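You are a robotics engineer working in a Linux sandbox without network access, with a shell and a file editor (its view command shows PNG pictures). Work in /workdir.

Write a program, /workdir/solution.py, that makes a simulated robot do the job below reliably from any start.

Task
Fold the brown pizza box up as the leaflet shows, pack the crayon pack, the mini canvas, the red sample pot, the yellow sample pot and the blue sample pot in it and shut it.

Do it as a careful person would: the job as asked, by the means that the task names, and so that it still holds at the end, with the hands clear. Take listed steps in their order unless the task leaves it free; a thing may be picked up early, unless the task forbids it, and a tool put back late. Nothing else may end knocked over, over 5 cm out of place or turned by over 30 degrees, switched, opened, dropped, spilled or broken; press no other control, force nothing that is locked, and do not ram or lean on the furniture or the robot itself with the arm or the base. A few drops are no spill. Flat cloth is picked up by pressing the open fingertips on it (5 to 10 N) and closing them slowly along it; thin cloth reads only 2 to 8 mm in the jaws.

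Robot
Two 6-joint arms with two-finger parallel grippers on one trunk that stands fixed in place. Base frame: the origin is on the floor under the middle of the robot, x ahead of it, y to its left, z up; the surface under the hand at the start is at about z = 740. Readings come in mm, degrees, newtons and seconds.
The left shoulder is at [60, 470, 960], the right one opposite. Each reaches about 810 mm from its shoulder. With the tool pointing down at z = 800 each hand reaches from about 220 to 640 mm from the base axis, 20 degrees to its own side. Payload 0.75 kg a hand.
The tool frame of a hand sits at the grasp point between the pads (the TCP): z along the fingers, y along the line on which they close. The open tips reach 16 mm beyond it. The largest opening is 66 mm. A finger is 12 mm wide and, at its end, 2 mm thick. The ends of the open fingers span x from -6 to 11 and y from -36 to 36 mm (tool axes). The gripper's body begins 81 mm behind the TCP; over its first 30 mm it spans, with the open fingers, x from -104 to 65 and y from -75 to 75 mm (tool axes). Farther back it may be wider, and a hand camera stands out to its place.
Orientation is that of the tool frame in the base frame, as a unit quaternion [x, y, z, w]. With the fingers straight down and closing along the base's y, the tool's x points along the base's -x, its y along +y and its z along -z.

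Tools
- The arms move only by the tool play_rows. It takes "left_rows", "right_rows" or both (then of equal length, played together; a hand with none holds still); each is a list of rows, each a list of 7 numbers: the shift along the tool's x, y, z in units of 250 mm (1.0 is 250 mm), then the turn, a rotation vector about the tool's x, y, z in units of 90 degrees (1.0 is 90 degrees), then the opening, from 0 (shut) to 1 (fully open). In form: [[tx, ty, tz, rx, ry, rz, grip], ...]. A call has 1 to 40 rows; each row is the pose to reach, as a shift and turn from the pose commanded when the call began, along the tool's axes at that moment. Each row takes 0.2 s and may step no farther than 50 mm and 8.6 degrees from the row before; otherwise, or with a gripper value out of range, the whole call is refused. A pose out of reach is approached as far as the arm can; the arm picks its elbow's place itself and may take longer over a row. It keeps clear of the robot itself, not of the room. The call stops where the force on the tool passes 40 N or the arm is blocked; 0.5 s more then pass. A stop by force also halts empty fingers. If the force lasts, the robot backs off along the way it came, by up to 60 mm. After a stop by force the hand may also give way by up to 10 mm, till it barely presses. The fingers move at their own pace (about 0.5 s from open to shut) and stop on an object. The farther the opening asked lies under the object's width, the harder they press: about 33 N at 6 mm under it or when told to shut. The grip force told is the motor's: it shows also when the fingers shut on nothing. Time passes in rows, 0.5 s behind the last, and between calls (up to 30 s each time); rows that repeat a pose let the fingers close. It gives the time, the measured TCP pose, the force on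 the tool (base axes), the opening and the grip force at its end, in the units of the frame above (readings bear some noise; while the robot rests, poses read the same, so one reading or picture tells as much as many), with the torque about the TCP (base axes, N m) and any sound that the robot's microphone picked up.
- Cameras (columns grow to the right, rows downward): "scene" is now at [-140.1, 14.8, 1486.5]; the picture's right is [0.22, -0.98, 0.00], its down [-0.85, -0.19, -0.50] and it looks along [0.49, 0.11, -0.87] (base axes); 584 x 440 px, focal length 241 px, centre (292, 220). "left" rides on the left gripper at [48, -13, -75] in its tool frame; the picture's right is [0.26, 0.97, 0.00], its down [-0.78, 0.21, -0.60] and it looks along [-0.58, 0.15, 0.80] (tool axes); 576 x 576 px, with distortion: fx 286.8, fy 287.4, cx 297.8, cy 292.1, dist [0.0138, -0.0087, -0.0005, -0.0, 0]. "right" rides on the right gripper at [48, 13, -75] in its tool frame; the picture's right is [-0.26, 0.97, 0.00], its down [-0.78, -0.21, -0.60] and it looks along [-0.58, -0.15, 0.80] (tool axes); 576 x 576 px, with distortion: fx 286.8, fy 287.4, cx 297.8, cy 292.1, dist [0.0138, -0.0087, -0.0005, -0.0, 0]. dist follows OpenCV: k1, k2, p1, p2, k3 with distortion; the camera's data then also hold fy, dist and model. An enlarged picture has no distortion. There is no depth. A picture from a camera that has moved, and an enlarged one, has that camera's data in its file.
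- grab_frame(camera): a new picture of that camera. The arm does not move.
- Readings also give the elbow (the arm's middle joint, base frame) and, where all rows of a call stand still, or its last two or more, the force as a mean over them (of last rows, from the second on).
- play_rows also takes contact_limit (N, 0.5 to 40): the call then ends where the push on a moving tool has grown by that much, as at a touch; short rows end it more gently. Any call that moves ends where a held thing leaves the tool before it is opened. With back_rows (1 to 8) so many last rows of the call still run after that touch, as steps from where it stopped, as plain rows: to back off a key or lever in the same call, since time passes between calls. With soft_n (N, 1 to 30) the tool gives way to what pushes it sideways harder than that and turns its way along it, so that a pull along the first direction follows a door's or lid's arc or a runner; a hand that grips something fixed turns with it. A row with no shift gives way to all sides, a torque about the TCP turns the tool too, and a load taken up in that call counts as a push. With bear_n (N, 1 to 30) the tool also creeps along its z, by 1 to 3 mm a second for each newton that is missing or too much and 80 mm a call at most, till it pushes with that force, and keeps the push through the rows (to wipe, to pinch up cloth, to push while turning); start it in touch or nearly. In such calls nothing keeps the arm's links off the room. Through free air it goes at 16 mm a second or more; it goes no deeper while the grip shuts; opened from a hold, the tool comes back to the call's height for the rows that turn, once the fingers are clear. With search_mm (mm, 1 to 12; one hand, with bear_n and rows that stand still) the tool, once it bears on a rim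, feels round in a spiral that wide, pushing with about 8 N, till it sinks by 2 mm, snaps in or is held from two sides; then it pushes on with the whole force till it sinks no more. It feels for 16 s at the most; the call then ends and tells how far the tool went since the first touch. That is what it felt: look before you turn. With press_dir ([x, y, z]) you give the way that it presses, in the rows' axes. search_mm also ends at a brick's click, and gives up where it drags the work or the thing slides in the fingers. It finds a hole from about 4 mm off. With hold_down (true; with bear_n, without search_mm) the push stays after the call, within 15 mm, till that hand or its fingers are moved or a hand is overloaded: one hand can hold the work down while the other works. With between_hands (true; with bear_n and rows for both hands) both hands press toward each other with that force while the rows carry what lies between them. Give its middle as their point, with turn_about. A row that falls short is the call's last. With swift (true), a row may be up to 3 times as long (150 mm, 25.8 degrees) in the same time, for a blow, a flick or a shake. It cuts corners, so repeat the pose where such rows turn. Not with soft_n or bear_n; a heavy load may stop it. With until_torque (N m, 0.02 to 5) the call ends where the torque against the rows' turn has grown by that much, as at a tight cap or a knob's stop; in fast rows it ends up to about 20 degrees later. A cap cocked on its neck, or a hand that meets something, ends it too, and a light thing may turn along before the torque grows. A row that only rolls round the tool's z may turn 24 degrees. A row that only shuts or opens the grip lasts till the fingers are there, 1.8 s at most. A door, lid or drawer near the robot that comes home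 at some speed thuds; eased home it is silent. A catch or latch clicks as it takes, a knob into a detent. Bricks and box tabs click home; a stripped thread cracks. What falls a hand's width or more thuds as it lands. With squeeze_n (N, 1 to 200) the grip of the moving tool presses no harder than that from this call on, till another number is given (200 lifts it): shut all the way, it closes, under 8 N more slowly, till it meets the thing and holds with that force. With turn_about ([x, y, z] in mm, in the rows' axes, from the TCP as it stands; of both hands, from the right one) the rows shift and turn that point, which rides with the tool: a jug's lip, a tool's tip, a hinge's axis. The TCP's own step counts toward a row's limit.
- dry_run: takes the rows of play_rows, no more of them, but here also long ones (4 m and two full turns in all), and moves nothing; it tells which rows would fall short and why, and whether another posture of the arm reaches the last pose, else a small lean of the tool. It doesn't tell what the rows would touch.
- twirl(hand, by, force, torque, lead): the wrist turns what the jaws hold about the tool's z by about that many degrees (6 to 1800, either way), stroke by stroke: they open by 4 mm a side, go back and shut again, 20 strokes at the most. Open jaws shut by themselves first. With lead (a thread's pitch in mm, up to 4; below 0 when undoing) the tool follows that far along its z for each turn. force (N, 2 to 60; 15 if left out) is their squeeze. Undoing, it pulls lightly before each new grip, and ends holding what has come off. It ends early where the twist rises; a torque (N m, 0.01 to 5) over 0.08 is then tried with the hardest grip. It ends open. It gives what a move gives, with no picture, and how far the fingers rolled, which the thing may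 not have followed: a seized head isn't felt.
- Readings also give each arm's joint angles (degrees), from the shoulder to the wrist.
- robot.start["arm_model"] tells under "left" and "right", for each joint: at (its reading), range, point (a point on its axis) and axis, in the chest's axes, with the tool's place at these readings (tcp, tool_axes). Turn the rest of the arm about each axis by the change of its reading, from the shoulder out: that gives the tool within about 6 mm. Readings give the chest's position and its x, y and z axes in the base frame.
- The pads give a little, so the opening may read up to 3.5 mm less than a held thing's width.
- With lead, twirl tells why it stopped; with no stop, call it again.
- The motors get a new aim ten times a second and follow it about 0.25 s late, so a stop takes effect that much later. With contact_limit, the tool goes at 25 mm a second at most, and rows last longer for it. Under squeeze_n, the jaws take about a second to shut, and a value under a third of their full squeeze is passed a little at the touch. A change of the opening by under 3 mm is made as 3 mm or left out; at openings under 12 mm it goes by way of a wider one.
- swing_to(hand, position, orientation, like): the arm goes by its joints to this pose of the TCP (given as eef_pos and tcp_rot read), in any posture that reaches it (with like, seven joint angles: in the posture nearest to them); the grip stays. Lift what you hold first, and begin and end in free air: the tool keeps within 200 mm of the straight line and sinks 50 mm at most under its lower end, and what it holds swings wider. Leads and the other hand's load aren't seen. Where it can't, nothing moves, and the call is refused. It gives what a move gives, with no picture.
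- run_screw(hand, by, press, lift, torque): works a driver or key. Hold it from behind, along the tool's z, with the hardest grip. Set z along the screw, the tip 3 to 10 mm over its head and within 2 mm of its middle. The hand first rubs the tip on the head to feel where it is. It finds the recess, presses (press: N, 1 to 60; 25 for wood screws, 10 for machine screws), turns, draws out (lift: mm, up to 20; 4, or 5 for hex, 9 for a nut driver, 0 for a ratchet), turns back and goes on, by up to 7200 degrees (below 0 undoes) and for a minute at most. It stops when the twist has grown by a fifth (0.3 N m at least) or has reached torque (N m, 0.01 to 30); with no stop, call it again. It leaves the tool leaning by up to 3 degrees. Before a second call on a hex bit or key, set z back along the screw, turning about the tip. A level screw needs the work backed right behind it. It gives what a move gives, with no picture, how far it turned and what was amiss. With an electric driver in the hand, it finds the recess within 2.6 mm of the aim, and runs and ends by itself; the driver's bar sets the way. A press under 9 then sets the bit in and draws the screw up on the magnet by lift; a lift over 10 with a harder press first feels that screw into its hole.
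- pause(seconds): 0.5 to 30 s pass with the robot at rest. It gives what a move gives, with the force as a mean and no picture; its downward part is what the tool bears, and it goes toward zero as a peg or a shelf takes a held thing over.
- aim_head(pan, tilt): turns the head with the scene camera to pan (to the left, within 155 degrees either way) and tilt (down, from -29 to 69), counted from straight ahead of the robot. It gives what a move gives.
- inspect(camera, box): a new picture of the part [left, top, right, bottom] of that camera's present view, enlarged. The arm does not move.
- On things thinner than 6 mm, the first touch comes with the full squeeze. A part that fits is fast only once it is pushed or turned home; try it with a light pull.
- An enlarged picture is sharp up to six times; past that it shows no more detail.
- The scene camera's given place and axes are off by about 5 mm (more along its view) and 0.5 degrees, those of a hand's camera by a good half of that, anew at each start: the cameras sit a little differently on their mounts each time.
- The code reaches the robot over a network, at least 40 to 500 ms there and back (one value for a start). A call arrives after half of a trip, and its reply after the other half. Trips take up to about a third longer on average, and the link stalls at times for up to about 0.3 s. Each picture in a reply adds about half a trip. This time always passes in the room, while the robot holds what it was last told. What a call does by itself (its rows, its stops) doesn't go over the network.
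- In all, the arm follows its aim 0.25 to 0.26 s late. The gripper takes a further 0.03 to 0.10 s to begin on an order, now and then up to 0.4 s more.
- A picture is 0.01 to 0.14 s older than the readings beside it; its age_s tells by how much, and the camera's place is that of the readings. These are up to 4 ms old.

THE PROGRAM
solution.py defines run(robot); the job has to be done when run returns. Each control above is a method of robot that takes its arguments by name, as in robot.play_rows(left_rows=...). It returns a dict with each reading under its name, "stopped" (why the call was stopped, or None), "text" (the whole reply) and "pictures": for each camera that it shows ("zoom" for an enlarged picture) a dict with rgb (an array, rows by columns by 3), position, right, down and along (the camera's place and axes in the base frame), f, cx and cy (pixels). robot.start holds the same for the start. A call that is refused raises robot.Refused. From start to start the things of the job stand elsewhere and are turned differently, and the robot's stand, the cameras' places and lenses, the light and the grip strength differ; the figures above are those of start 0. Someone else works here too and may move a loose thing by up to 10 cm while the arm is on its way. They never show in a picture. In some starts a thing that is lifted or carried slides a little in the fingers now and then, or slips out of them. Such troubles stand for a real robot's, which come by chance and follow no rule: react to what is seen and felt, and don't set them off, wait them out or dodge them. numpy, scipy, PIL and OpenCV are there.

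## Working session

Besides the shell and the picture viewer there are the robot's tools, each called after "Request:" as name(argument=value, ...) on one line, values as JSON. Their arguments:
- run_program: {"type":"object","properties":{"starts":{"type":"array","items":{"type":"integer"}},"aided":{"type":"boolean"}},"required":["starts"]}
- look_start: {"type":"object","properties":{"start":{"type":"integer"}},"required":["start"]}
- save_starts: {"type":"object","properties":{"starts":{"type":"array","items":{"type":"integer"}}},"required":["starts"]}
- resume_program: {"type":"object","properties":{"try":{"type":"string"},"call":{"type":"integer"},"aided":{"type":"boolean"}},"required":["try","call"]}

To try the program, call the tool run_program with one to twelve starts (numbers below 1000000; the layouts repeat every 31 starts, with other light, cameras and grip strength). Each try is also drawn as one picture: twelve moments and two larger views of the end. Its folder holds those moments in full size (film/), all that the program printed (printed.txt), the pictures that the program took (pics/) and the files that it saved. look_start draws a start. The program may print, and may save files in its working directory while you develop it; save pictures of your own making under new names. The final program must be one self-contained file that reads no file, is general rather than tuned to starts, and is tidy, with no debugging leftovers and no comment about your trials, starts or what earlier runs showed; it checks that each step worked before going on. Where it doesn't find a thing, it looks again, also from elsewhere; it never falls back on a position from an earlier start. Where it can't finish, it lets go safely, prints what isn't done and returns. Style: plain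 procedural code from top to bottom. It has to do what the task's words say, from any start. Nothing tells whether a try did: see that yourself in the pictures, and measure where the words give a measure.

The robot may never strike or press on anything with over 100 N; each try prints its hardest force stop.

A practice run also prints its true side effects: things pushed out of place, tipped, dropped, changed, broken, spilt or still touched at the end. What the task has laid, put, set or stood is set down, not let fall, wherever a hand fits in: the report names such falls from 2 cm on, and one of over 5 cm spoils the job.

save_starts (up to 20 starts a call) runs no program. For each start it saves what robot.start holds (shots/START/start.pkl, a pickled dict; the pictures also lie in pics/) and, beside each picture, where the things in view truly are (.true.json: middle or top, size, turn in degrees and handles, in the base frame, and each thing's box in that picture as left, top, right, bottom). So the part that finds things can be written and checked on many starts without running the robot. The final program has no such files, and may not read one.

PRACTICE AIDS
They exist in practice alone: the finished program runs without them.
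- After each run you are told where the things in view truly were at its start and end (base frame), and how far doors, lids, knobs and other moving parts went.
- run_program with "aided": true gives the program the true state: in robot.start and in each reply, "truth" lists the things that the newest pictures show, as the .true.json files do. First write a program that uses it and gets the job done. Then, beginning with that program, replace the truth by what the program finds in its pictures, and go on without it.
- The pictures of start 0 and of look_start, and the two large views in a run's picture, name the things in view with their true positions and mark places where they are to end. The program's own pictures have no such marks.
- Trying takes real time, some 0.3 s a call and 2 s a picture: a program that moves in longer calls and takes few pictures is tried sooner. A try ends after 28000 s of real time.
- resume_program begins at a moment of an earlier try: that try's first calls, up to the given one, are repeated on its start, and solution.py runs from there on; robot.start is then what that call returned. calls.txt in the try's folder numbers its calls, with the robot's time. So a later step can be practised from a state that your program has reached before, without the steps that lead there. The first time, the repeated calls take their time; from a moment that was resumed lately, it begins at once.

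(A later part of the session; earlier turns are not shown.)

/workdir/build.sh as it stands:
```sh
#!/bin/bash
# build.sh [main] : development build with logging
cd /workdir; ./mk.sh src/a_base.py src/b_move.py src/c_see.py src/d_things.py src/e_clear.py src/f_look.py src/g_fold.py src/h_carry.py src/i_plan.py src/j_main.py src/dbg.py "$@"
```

```bash
cd /workdir && cat src/h_carry.py src/e_clear.py src/d_things.py
```

```text
# ---------------------------------------------------------------- handling the things

SPOTS = {'crayon pack': (-27, -36), 'mini canvas': (-34, 38),
         'red sample pot': (52, -42), 'yellow sample pot': (54, 8), 'blue sample pot': (30, 50)}
TILTS = (0, 12, 24, 34, 44)
ALL_ROUND = np.arange(0, 360, 15)


def grasp_pose(place, R, height=0., gap=None):
    """The pose whose pads are about a thing at this place, or so much higher."""
    return vec(place[0], place[1], TABLE + 10 + height) - R @ vec(3, 0, 11), R, gap


def room_at(hand, place, R, height, gap, tree):
    """How clear the hand is there and above it; below zero where it cannot go."""
    least = 15.
    for rise in (0, 25, 65):
        p = grasp_pose(place, R, height + rise)[0]
        q = inverse(hand, p, R)
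        if reach_left(hand, p, R) < 0 or joint_room(q) < 8 or q[4] < 10:
            return -1.
        points = arm_points(hand, q, gap)
        least = min(least, clearance(points, tree, 15), off_deck(points).min() - 5, points[2 * len(FINGER_SKIN):, 2].min() - TABLE)
    return least


def best_axes(hand, place, yaws, tilt, height, gap, tree, least=5.):
    """The tool axes with this tilt that have the most room at a place, or None."""
    best = -np.inf, None
    for yaw in yaws:
        R = rz(yaw) @ frame(-UP, U) @ ry(-tilt)
        room = room_at(hand, place, R, height, gap, tree)
        if room >= least:
            merit = room - 0.03 * abs(inverse(hand, *grasp_pose(place, R, height)[:2])[5])
            best = max(best, (merit, R), key=lambda pair: pair[0])
    return best[1]


def grasp_axes(hand, name, place, tilt, play_room, tree, least=5.):
    yaws = ALL_ROUND if is_round(name) else (place[2], place[2] + 180)
    return best_axes(hand, place, yaws, tilt, 0, THINGS[name]['size'][0] + play_room, tree, least)


def plan_carry(name, places):
    """The hand, its axes for taking and for setting down, and the first of the places that it can serve."""
    for hand in HANDS[::-1]:
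        tree = obstacles(hand, name)
        takes = [(tilt, grasp_axes(hand, name, S['things'][name], tilt, 13, tree)) for tilt in TILTS]
        takes = [(tilt, take) for tilt, take in takes if take is not None]
        for place in places(hand)[:40] if takes else ():
            for tilt, take in takes:
                put = grasp_axes(hand, name, place, tilt, 8, tree, 3)
                if put is not None:
                    return hand, take, put, place


def outline_of(name, place):
    points = thing_points(name, place)
    return points[points[:, 2] < TABLE + 1]


def fingers_at(name, place):
    """The room that the fingers take beside a thing, up to the height of the box's walls."""
    width = 10 if is_round(name) else THINGS[name]['size'][0] / 2
    return block((-width - 24, width + 24), (-22, 0, 22), (0,)) @ rz(place[2]).T + [place[0], place[1], TABLE]


def gap_to_others(name, place):
    points = outline_of(name, place)
    return min([distance_to(other, at, points).min() for other, at in S['things'].items() if other != name] + [99.])


def is_packed(name):
    return name in S['things'] and 'inner' in S['box'] and abs(in_box(outline_of(name, S['things'][name]))[:, :2]).max() < 82


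def refresh_things():
    """Bring the places of the things on the table up to date, as far as the scene camera shows them."""
    seek([name for name in THINGS if name not in S['things']])
    names = [name for name in THINGS if not is_packed(name)]
    if names:
        view = enlarge([vec(*S['things'][name][:2], TABLE) for name in names], 130)
        for name in names:
            others = [pair for pair in S['things'].items() if pair[0] != name]
            for within in (20, 130):
                place = spot(view, name, S['things'][name], within, 0, others)
                if place is not None:
                    S['things'][name] = place
                    break


def look_again(hand, name):
    """Look at a thing from the hand over it. Gives how far it is from where it was thought to be."""
    before = S['things'][name]
    view, others = grab(hand), [pair for pair in S['things'].items() if pair[0] != name]
    for within in (20, 130):
        place = spot(view, name, before, within, CARD * is_packed(name), others)
        if place is not None:
            S['things'][name] = place
            break
    else:
        seek([name])
        return 99.
    turned = 0 if is_round(name) else wrap(2 * (place[2] - before[2])) / 2
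    S['things'][name][2] = before[2] + turned
    return max(norm(place[:2] - before[:2]), abs(turned))


def set_down(hand, name, place, R, floor):
    width = THINGS[name]['size'][0]
    move(hand, grasp_pose(place, R, floor + 15), step=12)
    move(hand, grasp_pose(place, R, floor - 0.5), step=5)
    st(hand, 'put')
    S['load'], S['things'][name] = None, vec(*place)
    move(hand, grasp_pose(place, R, floor - 0.5, width + 8))
    move(hand, grasp_pose(place, R, 25), step=10, rest=False)
    move(hand, grasp_pose(place, R, 65))


def carry(name, places, floor=0., over=25.):
    """Take a thing and set it down at the first of the places that can be served. Gives False if none can."""
    width = THINGS[name]['size'][0]
    for hand in HANDS:
        lift_off(hand)
    for _ in range(4):
        plan = plan_carry(name, places)
        if plan is None:
            return False
        hand, take, put, place = plan
        before = S['things'][name]
        park(HANDS[hand == 'left'])
        travel(hand, *grasp_pose(before, take, 65 if is_packed(name) else 45, 66))
        if look_again(hand, name) < 8:
            break
    else:
        raise Hitch('the %s is not where it is looked for' % name)
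    here = S['things'][name]
    take = rz(here[2] - before[2]) @ take
    move(hand, grasp_pose(here, take, 25, width + 13))
    move(hand, grasp_pose(here, take, 0, width + 13), step=6)
    height = pose(hand)[0][2] - grasp_pose(here, take)[0][2]
    if height < 5:
        move(hand, grasp_pose(here, take, 0, 0), squeeze_n=12)
    log('take', name, hand, 'height', height, 'width', opening(hand), 'tilt', np.degrees(np.arccos(-take[2, 2])), 'to', place)
    if abs(opening(hand) - width) > 5:
        del S['things'][name]
        raise Hitch('the %s is not in the fingers' % name)
    p, R = pose(hand)
    rise = 65 if is_packed(name) else 25
    S['load'] = (thing_points(name, S['things'].pop(name)) - p) @ R
    try:
        move(hand, grasp_pose(here, take, rise), step=10)
        travel(hand, *grasp_pose(place, put, over))
    except Hitch:
        if abs(opening(hand) - width) < 5:
            travel(hand, *grasp_pose(here, take, rise))
            set_down(hand, name, here, take, height)
        raise
    if abs(opening(hand) - width) > 5:
        raise Hitch('the %s has slipped from the fingers' % name)
    set_down(hand, name, place, put, floor + height)
    look_again(hand, name)
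    return True


def on_table(points, margin):
    near, right = S['table']
    return (points[:, 0].min() > near + margin and points[:, 1].min() > right + margin and off_leaflet(points).min() > margin
            and points[:, 0].max() < S['leaflet'][0] + LEAFLET['size'][0] - margin)


def free_places(name, hand, now, later):
    """Places on the table that are out of the way now, and first those that stay so and are handy."""
    grid = block(np.arange(250, 700, 12), np.arange(S['table'][1] + 30, 650, 12), (TABLE,))
    far = norm((grid - shoulder(hand))[:, :2], axis=1)
    half = THINGS[name]['size'][0] / 2
    cost = norm(grid[:, :2] - S['things'][name][:2], axis=1) + 3 * np.maximum(far - 540, 0) + 4 * np.clip(half + 70 - later(grid), 0, 70)
    cost[(far < 250) | (far > 665) | (now(grid) < half + 12)] = np.inf
    found = []
    for i in np.argsort(cost)[:np.isfinite(cost).sum()]:
        for extra in (0,) if is_round(name) else (0, -35, 35):
            place = vec(*grid[i, :2], heading(grid[i] - shoulder(hand)) - 90 + extra)
            points = outline_of(name, place)
            if on_table(points, 12) and gap_to_others(name, place) > 22 and now(points).min() > 12:
                found.append((cost[i] + abs(extra) + 300 * (later(points, fingers_at(name, place)).min() < 12), place))
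        if len(found) > 80:
            break
    return [place for _, place in sorted(found, key=lambda pair: pair[0])]


def slide(name):
    """Press on a thing that cannot be gripped where it is, and draw it to where it can."""
    here, top = S['things'][name], THINGS[name]['size'][2] - 5
    shifts = block(np.arange(-150, 151, 15), np.arange(-150, 151, 15), (0,))
    for hand in HANDS[::-1]:
        tree = obstacles(hand, name)
        axes = [R for R in (best_axes(hand, here, ALL_ROUND, tilt, top, 0, tree, 8) for tilt in TILTS) if R is not None]
        for shift in sorted(shifts, key=norm)[1:] if axes else ():
            goal, beyond = here + shift, here + shift + 15 * unit(shift)
            if (on_table(outline_of(name, beyond), 3) and room_at(hand, beyond, axes[0], top, 0, tree) > 5
                    and all(clearance(thing_points(name, here + t * (beyond - here)), tree) > 5 for t in np.linspace(0.15, 1, 6))
                    and all(any(grasp_axes(hand, name, at, tilt, 13, tree) is not None for tilt in TILTS[:4]) for at in (goal, beyond))):
                park(HANDS[hand == 'left'])
                travel(hand, *grasp_pose(here, axes[0], top + 35, 66))
                if look_again(hand, name) < 8:
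                    here, push = S['things'][name], -6 * UP
                    move(hand, grasp_pose(here, axes[0], top + 10, 0), grasp_pose(here, axes[0], top - 1, 0) + (push,), step=6, squeeze_n=200)
                    move(hand, grasp_pose(beyond, axes[0], top - 1, 0) + (push + 2 * unit(shift),), step=6)
                    S['things'][name] = beyond
                    move(hand, grasp_pose(beyond, axes[0], top + 5), grasp_pose(beyond, axes[0], top + 35, 66), step=10)
                    look_again(hand, name)
                return True
    return False


def can_grip(name):
    return any(grasp_axes(hand, name, S['things'][name], tilt, 13, obstacles(hand, name)) is not None for hand in HANDS[::-1] for tilt in TILTS)


def move_aside(name, now, later):
    return carry(name, lambda hand: free_places(name, hand, now, later)) if can_grip(name) else slide(name)


def places_in_box(name):
    """Free places on the box's floor, the thing's own spot first."""
    spots = block(np.arange(-60, 61, 6), np.arange(-60, 61, 6), (0,))
    spots = [vec(*SPOTS[name], 0)] + sorted(spots, key=lambda at: norm(at[:2] - SPOTS[name]))[:25 if not is_round(name) else None]
    places = [vec(*at_box(at)[:2], S['box']['yaw'] + 90) for at in spots]
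    return [place for place in places if abs(in_box(outline_of(name, place))[:, :2]).max() < 75 and gap_to_others(name, place) > 5]


# ---------------------------------------------------------------- keeping clear

PARK = {'left': (vec(290, 560, 990), DOWN), 'right': (vec(290, -450, 990), DOWN)}


def skin(piece, step):
    """Points all over the surface of a convex piece."""
    points = []
    for a, b, c in piece[ConvexHull(piece, qhull_options='QJ').simplices]:
        n = int(2 * max(norm(b - a), norm(c - a), norm(c - b)) / step) + 1
        points += [a + (b - a) * i / n + (c - a) * j / n for i in range(n + 1) for j in range(n + 1 - i)]
    points = np.array(points)
    return np.r_[piece, points[np.unique(np.round(points / step), axis=0, return_index=True)[1]]]


def solid_of(name):
    width, length, height = THINGS[name]['size']
    if is_round(name):
        return np.array([rz(a) @ vec(width / 2, 0, z) for a in range(0, 360, 20) for z in (0, height)])
    return block((-width / 2, width / 2), (-length / 2, length / 2), (0, height))


BODY_SKIN = np.concatenate([skin(piece, 20) for piece in BODY])
FINGER_SKIN = skin(FINGER, 7)
THING_SKIN = {name: skin(solid_of(name), 5) for name in THINGS}
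PANEL_SKIN = {name: np.r_[RIMS[name][0], skin(np.c_[panel[3], np.zeros(len(panel[3]))], 12)] for name, panel in PANELS.items()}


def hand_points(p, R, width):
    finger = FINGER_SKIN + [0, width / 2, 0]
    return np.r_[finger, finger * [1, -1, 1], BODY_SKIN] @ R.T + p


def arm_points(hand, q, width):
    points, axes, p, R = chain(hand, q)
    forearm = np.linspace(points[2], points[3], 9)[:, None] + 42 * np.r_[np.eye(3), -np.eye(3)]
    return np.r_[hand_points(p, R, width), forearm.reshape(-1, 3)]


def thing_points(name, place):
    return THING_SKIN[name] @ rz(place[2]).T + [place[0], place[1], TABLE]


def obstacles(hand, but=None):
    """What stands up from the table and may be moved: card, things and the other arm."""
    other = HANDS[hand == 'left']
    points = [arm_points(other, S['aim'][other], S['grip'][other])]
    points += [thing_points(name, place) for name, place in S['things'].items() if name != but]
    if 'box' in S:
        points += [PANEL_SKIN[name] @ R.T + t for name, (R, t) in placements(S['box']).items()]
    points = np.concatenate(points)
    return cKDTree(points[points[:, 2] > TABLE + 5])


def off_leaflet(points):
    if S['leaflet'] is None:
        return np.full(len(points), 99.)
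    depth, width, height = LEAFLET['size']
    x, y, z = ((points - [*S['leaflet'][:2], TABLE]) @ rz(S['leaflet'][2])).T
    return np.max([(LEAFLET['lean'] * z - x) / np.hypot(1, LEAFLET['lean']), abs(y) - width / 2, z - height, x - depth], 0)


def off_deck(points):
    return np.maximum(points[:, 0] - DECK[0], points[:, 2] - DECK[1])


def clearance(points, tree, enough=40.):
    """The least distance from the points to the loose obstacles, the leaflet and the robot's deck."""
    return min(tree.query(points, distance_upper_bound=enough)[0].min(), off_leaflet(points).min(), off_deck(points).min(), enough)


def leg(hand, q0, q1):
    """Joint angles, a row apart, that take the TCP along a straight line if they can."""
    p0, p1 = forward(hand, q0)[0], forward(hand, q1)[0]
    count = 4
    while True:
        shares = np.arange(count + 1)[:, None] / count
        track = list(q0 + shares * (q1 - q0))
        straight = [inverse(hand, p0 + t * (p1 - p0), forward(hand, q)[1]) for t, q in zip(shares, track)]
        if all(joint_room(q) > 0 and abs(q - plain).max() < 30 for q, plain in zip(straight, track)):
            track = straight
        poses = [forward(hand, q) for q in track]
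        stride = max(max(norm(b[0] - a[0]) / 40, norm(turn_of(a[1].T @ b[1])) / 7) for a, b in zip(poses, poses[1:]))
        if stride <= 1:
            return [0.7 * track[0] + 0.3 * track[1]] + track[1:]
        count = int(count * stride) + 1


def travel(hand, p, R, grip=None, *_):
    """Go to a pose in free air by the lowest way that keeps clear of everything."""
    grip = S['grip'][hand] if grip is None else grip
    tree, start, goal = obstacles(hand), S['aim'][hand], inverse(hand, p, R)
    if joint_room(goal) < 0:
        raise Hitch('a place is out of the %s arm\'s reach' % hand)

    def room(q):
        points = arm_points(hand, q, max(grip, S['grip'][hand]))
        if S['load'] is not None:
            at, axes = forward(hand, q)
            points = np.r_[points, S['load'] @ axes.T + at]
        return min(clearance(points, tree), points[:, 2].min() - TABLE)
    need, ends, best = min(25, room(start), room(goal)) - 3, (forward(hand, start), (p, R)), (-np.inf, None)
    for rise, back in [(None, 0)] + [(rise, back) for rise in (0, 40, 90, 150, 220) for back in (0, 80)]:
        stations = [start, goal]
        if rise is not None:
            level = max(at[2] for at, _ in ends) + rise
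            stations[1:1] = [inverse(hand, vec(*at[:2], level) - back * unit((at - shoulder(hand)) * [1, 1, 0]), axes) for at, axes in ends]
        if min(map(joint_room, stations[1:])) < 0:
            continue
        track = [q for a, b in zip(stations, stations[1:]) if abs(a - b).max() > 0.01 or rise is None for q in leg(hand, a, b)]
        least = min(room(q) for a, b in zip([start] + track, track) for q in (b, (a + b) / 2)) if track else -np.inf
        if least > best[0]:
            best = least, track
        if least >= need:
            break
    log('  travel', hand, rise, back, len(best[1]), 'need', need, 'got', best[0]) if best[0] < max(need, 8) or (rise or 0) > 40 else None
    if best[0] < min(need, 6):
        raise Hitch('there is no clear way for the %s hand' % hand)
    S['pinned'].pop(hand, None)
    play({hand: [(q, grip, np.zeros(3)) for q in best[1]]})


def lift_off(hand):
    """Take the push off, loosen the fingers and rise clear."""
    S['pinned'].pop(hand, None)
    p, R = pose(hand)
    rise = min(80, TABLE + 150 - p[2])
    if rise > 0:
        grip = max(S['grip'][hand], opening(hand) + 12 * (opening(hand) > 1.5))
        back = np.clip(5 - reach_left(hand, p + rise * UP, R), 0, 30) * unit((shoulder(hand) - p) * [1, 1, 0])
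        move(hand, (p + UP, R), (p + 3 * UP, R, grip), (p + 3 * UP, R), (p + rise * UP + back, R), step=16, squeeze_n=200)


def park(hand):
    if norm(aim(hand)[0] - PARK[hand][0]) > 30:
        lift_off(hand)
        travel(hand, *PARK[hand], 66)


# ---------------------------------------------------------------- the things, the leaflet and the table

GREY, GREEN, TEAL, CARDBOARD = (0, 0), (-0.35, -0.1), (-0.9, 0.05), (0.25, -0.35)
RED, ORANGE, YELLOW, BLUE, VIOLET = (0.7, 0.05), (0.45, -0.4), (0.15, -0.7), (-0.25, 0.6), (0.15, 0.55)
STRIPES = [(x - 3.2, x + 3.2, -39, 17, hue) for x, hue in
           zip(np.linspace(-17, 17, 6), (RED, ORANGE, YELLOW, (-0.5, -0.3), BLUE, VIOLET))]
THINGS = {
    'crayon pack': dict(size=(50, 92, 17), look=(50, 92, GREEN, STRIPES)),
    'mini canvas': dict(size=(51, 76, 16), look=(57, 82, GREY, [
        (-25.5, 25.5, -38, 38, (0.55, -0.35)), (-25.5, 25.5, -18, -2, (-0.55, 0)), (-25.5, 25.5, -2, 24, (0.2, -0.55))])),
    'red sample pot': dict(size=(34, 34, 19), look=(30, 30, GREY, [(10.7, RED)])),
    'yellow sample pot': dict(size=(34, 34, 19), look=(30, 30, GREY, [(10.7, YELLOW)])),
    'blue sample pot': dict(size=(34, 34, 19), look=(30, 30, GREY, [(10.7, BLUE)]))}
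LEAFLET = dict(size=(180, 420, 265), lean=0.53, drawn_at=45.,
               look=(110, 400, GREY, [(-40, 40, -137, -69, CARDBOARD), (-30, 30, 62, 144, CARDBOARD)]))


def is_round(name):
    return 'pot' in name


def print_of(look, cell):
    """Hues (log red over green, log blue over green) of a print: a ground with discs and rectangles on it."""
    width, length, ground, patches = look
    x, y = [(np.arange(4 * round(size / cell)) - 2 * round(size / cell) + 0.5) * cell / 4 for size in (width, length)]
    x, y = np.meshgrid(x, y, indexing='ij')
    hues = np.tile(np.float32(ground), x.shape + (1,))
    for *shape, hue in patches:
        hues[np.hypot(x, y) < shape[0] if len(shape) == 1 else (x > shape[0]) & (x < shape[1]) & (y > shape[2]) & (y < shape[3])] = hue
    return cv2.GaussianBlur(cv2.resize(hues, None, fx=0.25, fy=0.25, interpolation=cv2.INTER_AREA), (0, 0), 0.7)


def find_print(view, look, z, middle, within, turns, cell, allowed=None):
    """Where on a level plane the picture is most like a print. Gives the likeness, the place and the turn."""
    if 'hues' not in view:
        logs = np.log(view['rgb'] + 12)
        view['hues'] = np.dstack([logs[..., 0] - logs[..., 1], logs[..., 2] - logs[..., 1]])
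    wanted = print_of(look, cell)
    count = int(within / cell)
    xs, ys = [(np.arange(size + 2 * count) - count - (size - 1) / 2) * cell for size in wanted.shape[:2]]
    grid = np.stack(np.meshgrid(xs, ys, [0.], indexing='ij'), -1)[:, :, 0]
    shifts = np.stack(np.meshgrid(*[np.arange(-count, count + 1) * cell] * 2, [0.], indexing='ij'), -1)[:, :, 0]
    origin, best = vec(middle[0], middle[1], z), (0., vec(*middle[:2]), 0.)
    for yaw in turns:
        pixels = project(view, grid @ rz(yaw).T + origin)
        hues = sample(view['hues'], pixels, 0) if cell > 2.5 else sample(view['hues'], pixels)
        hues[sample(view['hidden'], pixels, 1) > 0] = 0
        score = cv2.matchTemplate(hues, wanted, cv2.TM_CCOEFF_NORMED)
        score *= np.clip(cv2.matchTemplate(hues, wanted, cv2.TM_CCOEFF) / wanted.var((0, 1)).sum() / wanted[..., 0].size / 0.12, 0, 1)
        places = shifts @ rz(yaw).T + origin
        if allowed:
            score *= allowed(places)
        i, j = np.unravel_index(score.argmax(), score.shape)
        if score[i, j] > best[0]:
            best = float(score[i, j]), places[i, j, :2], float(yaw)
    return best


def distance_to(name, place, points):
    """How far level points lie outside a thing that stands at this place."""
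    local = (points[..., :2] - place[:2]) @ rz(place[2])[:2, :2]
    half = vec(*THINGS[name]['size'][:2]) / 2
    if is_round(name):
        return norm(local, axis=-1) - half[0]
    beyond = abs(local) - half
    return norm(np.maximum(beyond, 0), axis=-1) + np.minimum(beyond.max(-1), 0)


def spot(view, name, middle, within, lift=0., others=()):
    """A thing's x, y and turn, or None if it is not seen within that distance of the middle."""
    look, z = THINGS[name]['look'], TABLE + THINGS[name]['size'][2] + lift

    def allowed(places):
        return np.all([distance_to(other, place, places) > 8 for other, place in others], axis=0)
    turns = [0.] if is_round(name) else np.arange(0, 360, 10.)
    score, at, yaw = find_print(view, look, z, middle, within, turns, 2 if is_round(name) else 3, allowed if others else None)
    for step, cell in ((2.5, 1.5), (0.7, 0.6)):
        score, at, yaw = find_print(view, look, z, at, 3 * cell, [0.] if is_round(name) else yaw + step * np.arange(-3, 4), cell)
    log('spot', view['camera'], name, score, at, yaw)
    return vec(*at, yaw) if score > (0.8 if is_round(name) else 0.7) else None


def find_leaflet(view):
    """The middle of the leaflet's foot and its turn, from the two drawings in its bottom row."""
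    z = TABLE + LEAFLET['drawn_at']
    score, at, yaw = find_print(view, LEAFLET['look'], z, (650, 200), 330, np.arange(-16, 17, 2.), 4)
    score, at, yaw = find_print(view, LEAFLET['look'], z, at, 8, yaw + np.arange(-2, 2.1, 0.5), 2)
    log('leaflet', score)
    return vec(*(at - rz(yaw)[:2, 0] * LEAFLET['drawn_at'] * LEAFLET['lean']), yaw + 1.5) if score > 0.6 else None


def find_table(view):
    """The table's near edge (x) and right edge (y), or the limit of what is seen of it."""
    def edge(light, seen, positions, default):
        step = np.where(seen[4:] & seen[:-4], np.log((light[4:] + 5) / (light[:-4] + 5)), 0)
        step = np.percentile(step, 65, axis=1)
        return positions[2:-2][step.argmax()] if step.max() > 0.3 else default
    xs, ys = np.arange(250, 600, 2.), np.arange(-600, S['box']['y'] - 100, 2.)
    light, seen = from_above(view, view['light'], xs, ys)
    right = edge(light.T, seen.T, ys, -400.)
    xs, ys = np.arange(150, S['box']['x'], 2.), np.arange(right + 10, right + 800, 4.)
    light, seen = from_above(view, view['light'], xs, ys)
    near = max(edge(light, seen, xs, 0.), xs[(seen.mean(1) > 0.4).argmax()] - 8)
    return min(near, np.concatenate(card_shapes(S['box']))[:, 0].min()), right
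```

```bash
cd /workdir && cat src/f_look.py dev/p2.py dev/p3.py dev/p4.py
```

```text
# ---------------------------------------------------------------- finding the blank, calibration

def find_blank():
    """Find the flat blank with the scene camera. Gives an enlarged view of it."""
    for attempt in range(3):
        S['whole'] = grab('scene')
        S['box'] = search_card(S['whole'], dict(x=400., y=100., yaw=0.), range(-180, 180, 4))
        view = enlarge(np.concatenate(card_shapes(S['box'])))
        S['box'] = search_card(view, S['box'], range(-4, 5), 25, 0.8)
        view['match'] = match_freely(view, S['box'], (10, 6, 3, 3))
        if view['match']:
            return view
        call('aim_head', pan=30 * attempt - 15, tilt=52)
    raise GiveUp('the flat box is not to be seen')


def find_room():
    """Find the leaflet and the table's edges."""
    for attempt in range(3):
        view = enlarge(block((230, 760), (-400, 800), (TABLE,)), 20 * attempt)
        S['table'], S['leaflet'] = find_table(view), find_leaflet(view)
        log('room', S['table'], S['leaflet'])
        if S['leaflet'] is not None:
            return
    raise GiveUp('the leaflet is not to be seen')


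def viewpoints(hand):
    """Poses, as unlike each other as may be, from which the hand's camera sees much of the blank."""
    random, tree, found = np.random.default_rng(0), obstacles(hand), []
    for _ in range(3000):
        p = vec(random.uniform(280, 480), S['box']['y'] + random.uniform(-350, 300), TABLE + random.uniform(130, 260))
        target = at_box((random.uniform(-60, 60), random.uniform(-80, 200), 0))
        R = frame(target - p, rz(random.uniform(0, 360)) @ U) @ ry(15)
        q = inverse(hand, p, R)
        if joint_room(q) > 10 and reach_left(hand, p, R) > 0 and q[4] > 15 and abs(q[3]) < 60 and abs(q[5]) < 125 and R[2, 2] < -0.6:
            points = arm_points(hand, q, 66)
            if points[:, 2].min() > TABLE + 95 and clearance(points, tree, 50) == 50:
                found.append(q)
        if len(found) == 80:
            break
    chosen = found[:1]
    while len(chosen) < min(12, len(found)):
        chosen.append(max(found, key=lambda q: min(norm((q - c) * [2, 2, 2, 1, 1, 0.6]) for c in chosen)))
    return sorted(chosen[:8], key=lambda q: q[5]) + chosen[8:]


def match_from_hand(view):
    """Match the blank in a picture from a hand whose pose may be far off."""
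    box = S['box']
    seen = search_card(view, box, range(-10, 11, 2), 70, 2.5)
    swing = rz(box['yaw'] - seen['yaw'])
    view['R'], view['t'] = swing @ view['R'], swing @ (view['t'] - [seen['x'], seen['y'], 0]) + [box['x'], box['y'], 0]
    view['match'] = match_freely(view, box, (20, 14, 9, 6, 3, 3))
    return view['match']


def adjust(views):
    """Fit the blank's place, the cameras' mounts and the joints' offsets to all views at once."""
    cameras = ('scene',) + HANDS

    def unpack(x):
        return dict(zip(POSE, x)), dict(zip(HANDS, x[3:15].reshape(2, 6))), dict(zip(cameras, x[15:].reshape(3, 6)))

    def residuals(x):
        box, offset, mount = unpack(x)
        points = rim_in_place(box)[0]
        for view in views:
            locate(view, offset, mount)
        return np.concatenate([misfit(view, points, view['match']) * (3 if view['camera'] == 'scene' else 1) for view in views])
    x = np.concatenate([[S['box'][k] for k in POSE]] + [S['offset'][h] for h in HANDS] + [S['mount'][c] for c in cameras])
    prior = np.r_[x[:3], np.zeros(30)]
    spread = np.r_[50, 50, 10, [2.] * 12, [0.4] * 3, [5.] * 3, ([0.25] * 3 + [3.] * 3) * 2]
    for scale in (30, 5, 2, 1.5):
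        x, _, r = solve(residuals, x, prior, spread, scale, 2)
    before = S['offset']
    S['box'], S['offset'], S['mount'] = unpack(x)
    for h in HANDS:
        S['aim'][h] = S['aim'][h] + S['offset'][h] - before[h]
    return np.median(abs(r))


def calibrate():
    """Learn where the hands and cameras truly are from pictures of the flat blank."""
    views = [find_blank()]
    find_room()
    for hand in HANDS:
        good = 0
        for q in viewpoints(hand):
            travel(hand, *forward(hand, q))
            view = grab(hand)
            if match_from_hand(view):
                views.append(view)
                good += 1
                if good in (1, 3):
                    adjust(views)
            log('view', hand, view['expected'], view['match'] and len(view['match'][0]))
            if good == 8:
                break
        park(hand)
        if good < 4:
            raise Hitch('the %s camera does not show the flat box where it was' % hand)
    error = adjust(views)
    last = enlarge(np.concatenate(card_shapes(S['box'])))
    still = (abs(misfit(last, rim_in_place(S['box'])[0], match_edges(last, S['box'], 4))) < 1).sum() / max(1, last['expected'])
    log('calibrated', error, still, S['box'], S['offset'], S['mount'])
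    if error > 1.2 or still < 0.7:
        raise Hitch('the cameras do not agree on where the box lies')
    find_room()


# ---------------------------------------------------------------- looking at the work

def observe(*loose, hand=None):
    """Measure the box's place and the angles of the loose creases anew. Gives how far the box has moved."""
    before = S['box']
    for attempt in range(3):
        views = [enlarge(np.concatenate(card_shapes(before)), 25 + 60 * attempt)] + ([grab(hand)] if hand else [])
        for stray in (0, 30, 140):
            box, share, _ = measure_box(views, before, loose, stray)
            note(before, box, loose, share, stray)
            if share > 0.55:
                S['box'] = box
                return max(np.hypot(box['x'] - before['x'], box['y'] - before['y']), 3 * abs(box['yaw'] - before['yaw']))
        if attempt:
            for h in HANDS:
                park(h)
            hand = None
    raise GiveUp('the box is not to be made out')


def lookouts():
    """Poses from which the hands' cameras look over the table, part by part."""
    for hand, ys in (('right', (-220, -20)), ('left', (180, 400))):
        for y in ys:
            for x in (330, 450):
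                ahead = unit((vec(x, y, 0) - shoulder(hand)) * [1, 1, 0])
                yield hand, vec(x, y, TABLE + 210) - 90 * ahead, frame(-UP, np.cross(UP, ahead))


def seek(names):
    """Find things with the scene camera, and what it does not show with the hands' cameras."""
    def look_in(view, middle, within):
        for name in names:
            if name not in S['things']:
                place = spot(view, name, middle, within, 0, list(S['things'].items()))
                if place is not None:
                    S['things'][name] = place
        return all(name in S['things'] for name in names)
    if not names:
        return
    for name in names:
        S['things'].pop(name, None)
    for y in S['table'][1] + vec(230, 650):
        if look_in(enlarge([vec(470, y, TABLE)], 250), (470, y), 270):
            return
    for hand, p, R in lookouts():
        park(HANDS[hand == 'left'])
        lift_off(hand)
        travel(hand, p, R, 66)
        if look_in(grab(hand), p - 90 * R[:, 0], 230):
            return
    raise GiveUp('the %s is not to be seen' % ' and the '.join(name for name in names if name not in S['things']))
exec(open('/workdir/dev/t2.py').read())
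L=pickle.load(open('/workdir/dev/layouts.pkl','rb'))
def setup(k):
    st0,T=start_of(k); l=L[k]
    S['box']=dict(l['box']); S['table']=l['table']; S['things']={n:p.copy() for n,p in l['things'].items()}
    S['leaflet']=vec(np.clip(l['box']['x']+222,500,640),l['box']['y']+45,-1)
    for h in HANDS: S['aim'][h]=inverse(h,*PARK[h]); S['grip'][h]=66
if __name__=='__main__':
  setup(1)
  for s in STEPS:
    print(s,[round(margins(s,vec(*p)[None])[0]) for p in ((380,59,-8),(380,95,-8),(360,-27,-11))])
  for k in range(31):
    setup(k); t=time.time(); print(k,end=' '); plan=plan_places(STEPS[0]); b=in_the_way_of(plan)
    print('     ',round(time.time()-t,1),[n for n in THINGS if b(outline_of(n,S['things'][n]))])
import sys
ARGS=sys.argv[1:]
__name__='x'
exec(open('/workdir/dev/p2.py').read())
import traceback
M=dict(rows=0,calls=0,pics=0)
def call(name,**a):
    M['calls']+=1
    if name=='pause': M['rows']+=5*a['seconds']
S['aim']={h:inverse(h,*PARK[h]) for h in HANDS}; S['grip']=dict(left=66,right=66)
def joints(h): return S['aim'][h]
def opening(h):
    if S['grip'][h]<1 and M.get('w'): return M['w']
    return S['grip'][h]
def play(tracks,rest=True,**o):
    M['calls']+=1; M['rows']+=max(len(t) for t in tracks.values())+2*rest
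    for h,t in tracks.items():
        for q,g,f in t:
            pts=arm_points(h,q,g); d=min(off_deck(pts).min(),off_leaflet(pts).min()); r=reach_left(h,*forward(h,q))
            if d<-1 or r<-3 or joint_room(q)<3: M['bad'].setdefault((M['step'],h,sys._getframe(2).f_code.co_name),[]).append((d,r,joint_room(q)))
        S['aim'][h],S['grip'][h],S['push'][h]=t[-1]
def settle(h): pass
def st(*a): pass
def hook(*a): pass
def get_ready(): pass
def refresh_things(): M['pics']+=1
def look_again(h,n): M['pics']+=1; M['w']=THINGS[n]['size'][0]; return 0
def observe(*loose,hand=None):
    M['pics']+=1+bool(hand); c=sys._getframe(1).f_code.co_name; b=S['box']; M['w']=0
    if c in('fold','fold_ear'): b[loose[0]]=60. if loose[0]=='flap' else 88.

    if c=='raise_front': b['front']=45.
    if c=='roll_front': S['heard']='click'
    if c=='raise_back' and loose: b['back']=18. if len(loose)==1 else 28.
    return 0
_log=log
def log(*a):
    if a[0]=='STEP': M['step']=a[1]
    if a[0]=='HITCH' and 'tb' in ARGS: traceback.print_exc(); print(S['things'],S['box']); sys.exit()
    if a[0] in ('HITCH','GAVE UP','dragged','take') and (V2 or a[0][0] in 'HG') or a[0]=='  travel' and V2: _log(*a)
    if a[0]=='dragged': M['drags']+=1
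    if a[0]=='take': M['takes']+=1
V2='v' in ARGS
_begin=begin
for k in [int(a) for a in ARGS if a.isdigit()] or range(31):
    begin=_begin; setup(k); begin=lambda r:None; M.update(rows=0,calls=0,pics=0,bad={},step='',drags=0,takes=0); t=time.time()
    S['table']=(min(S['table'][0],np.concatenate(card_shapes(S['box']))[:,0].min()),S['table'][1])
    try: run(S['robot'])
    except Exception: traceback.print_exc()
    print(k,'cpu',round(time.time()-t),'min',round((M['rows']*.2+M['calls']*.9+M['pics']*1.)/60,1),'drags',M['drags'],'takes',M['takes'],{kk:np.min(v,0).round() for kk,v in M['bad'].items()},flush=True)
import sys
ARGS=sys.argv[1:]
__name__='x'
exec(open('/workdir/dev/p2.py').read())
def topview(blocked=None,sc=.5):
    im=np.full((int(620*sc),int(1100*sc),3),235,np.uint8)
    def px(p): p=np.asarray(p); return np.round(np.c_[(680-p[:,1])*sc,(760-p[:,0])*sc]).astype(np.int32)
    if blocked:
        for x in range(150,760,8):
            for y in range(-420,680,8):
                if blocked(np.array([[x,y,TABLE]])): cv2.circle(im,tuple(int(a) for a in px([[x,y]])[0]),2,(255,200,200),-1)
    for s in card_shapes(S['box']): cv2.polylines(im,[px(s)],True,(140,90,30))
    n,r=S['table']; cv2.polylines(im,[px([[n,680],[n,r],[760,r]])],False,(0,0,0))
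    lf=S['leaflet']; cv2.polylines(im,[px(np.array([[0,-210,0],[180,-210,0],[180,210,0],[0,210,0]])@rz(lf[2]).T+[*lf[:2],0])],True,(0,0,200))
    for n,p in S['things'].items(): cv2.fillConvexPoly(im,cv2.convexHull(px(outline_of(n,p))),{'c':(0,150,0),'m':(200,120,0),'r':(220,0,0),'y':(200,200,0),'b':(0,0,255)}[n[0]])
    for h in HANDS: cv2.circle(im,tuple(int(a) for a in px([shoulder(h)])[0]),int(650*sc),(150,150,150))
    return im
ims=[]
for k in [int(a) for a in ARGS]:
    setup(k); S['table']=(min(S['table'][0],np.concatenate(card_shapes(S['box']))[:,0].min()),S['table'][1]); print(k,end=' ')
    plan=plan_places(STEPS[0]); im=topview(in_the_way_of(plan)); cv2.putText(im,str(k),(5,20),0,.7,(0,0,0),2); ims.append(im)
sheet(ims,3,550)
```

```bash
cd /workdir && ./build.sh && du -sh runs && df -h . | tail -1 && cat dev/t2.py dev/v1.py tr.sh last.sh
```

```text
1.2G	runs
/dev/vda        252G  2.9G   79G   4% /
import pickle,glob,json,sys,os,time
from PIL import Image
exec(open(os.environ.get('SOL','/workdir/solution.py')).read())
def log(*a):
    if VERB: print(*[_f(x) for x in a])
VERB=True
class Fake:
    class Refused(Exception): pass
    def __init__(s,start): s.start=start
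def start_of(k):
    st0=pickle.load(open(f'/workdir/shots/{k}/start.pkl','rb')); begin(Fake(st0))
    T={t['name'].replace('brown pizza box','box'):t for t in json.load(open(f'/workdir/shots/{k}/pics/000_scene.true.json'))['things']}
    return st0,T
def unjpg(pic):
    pic=dict(pic)
    if np.asarray(pic['rgb']).ndim<3: pic['rgb']=cv2.imdecode(pic['rgb'],1)
    return pic
def load(f,state=True):
    d=pickle.load(open(f,'rb')); pic=unjpg(d['pic'])
    if state: S.update(d['S'])
    S['now']=d['r']; S['all']=d.get('all') or {}; S['truth']=d.get('truth')
    cam=f[:-4].split('_')[-1]; cam='scene' if cam=='zoom' else cam
    return view_of(cam,pic)
def draw(v,box=None,gam=.7,hid=True):
    im=(255*(np.clip(v['rgb'],0,255)/255)**gam).astype(np.uint8).copy()
    if hid:
        cs,_=cv2.findContours(v['hidden'],cv2.RETR_LIST,cv2.CHAIN_APPROX_NONE); cv2.drawContours(im,cs,-1,(0,120,255),1)
    if box:
        for s in card_shapes(box):
            if ((s-v['t'])@v['R'][:,2]).min()>10: cv2.polylines(im,[np.round(project(v,s)*8).astype(np.int32)],True,(255,0,0),1,cv2.LINE_AA,3)
    return im
def sheet(ims,cols=4,w=430,name='a'):
    ims=[cv2.resize(i,(w,int(i.shape[0]*w/i.shape[1])),interpolation=cv2.INTER_AREA) for i in ims]; H=max(i.shape[0] for i in ims)
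    out=np.zeros((H*((len(ims)+cols-1)//cols),w*min(cols,len(ims)),3),np.uint8)
    for k,i in enumerate(ims): out[k//cols*H:k//cols*H+i.shape[0],k%cols*w:k%cols*w+w]=i
    Image.fromarray(out).save(f'/workdir/pics/{name}.png')
import sys
ARGS=sys.argv[1:]
exec(open('/workdir/dev/t2.py').read())
d=sorted(glob.glob(f'/workdir/runs/{ARGS[0]}*'))[0]; ims=[]
for a in ARGS[1:]:
    for f in sorted(glob.glob(f'{d}/v{int(a):04d}_*.pkl')):
        v=load(f); im=draw(v,S.get('box') if not os.environ.get('NB') else None,hid=False)
        if not os.environ.get('NB'):
          for h in HANDS:
            for s in(-1,1):
                p,R=forward(h,v['joints'][h]+S['offset'][h]); pts=np.array([[x,s*v['width'][h]/2,16] for x in(-3,9)])@R.T+p
                if ((pts-v['t'])@v['R'][:,2]).min()>10: cv2.polylines(im,[np.round(project(v,pts)*8).astype(np.int32)],False,(0,255,0),1,cv2.LINE_AA,3)
        cv2.putText(im,a,(5,20),0,.7,(255,255,0),2); ims.append(im)
sheet(ims,int(os.environ.get('C',3)),int(os.environ.get('W',560)))
#!/bin/bash
# tr.sh run from to : trace
d=$(ls -d /workdir/runs/$1 /workdir/runs/$1* 2>/dev/null | head -1); awk -v a=${2:-0} -v b=${3:-99999} '/^#/{n=substr($1,2)+0; if(line!="")print line; line=""; on=(n>=a&&n<=b)} on{line=line $0} END{print line}' $d/trace.txt | sed 's/  */ /g; s/ play / /; s/{} //; s/\.0\b//g; s/front ear/fe/g; s/back ear/be/g'
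#!/bin/bash
cd /workdir; d=$(ls -d runs/* | tail -1); cat $d/log.txt | tail -${N:-200} | sed "s/left /L/g; s/right /R/g; s/front ear/fe/g; s/back ear/be/g; s/front wall/F/g; s/wall top/T/g; s/inner wall/I/g; s/side/s/g; s/: /=/g; s/'//g; s/\.0,/,/g; s/  */ /g"; tail -3 $d/printed.txt | cut -c1-300; python3 sheet.py $d "$@" 2>/dev/null; tail -1 $d/calls.txt
```

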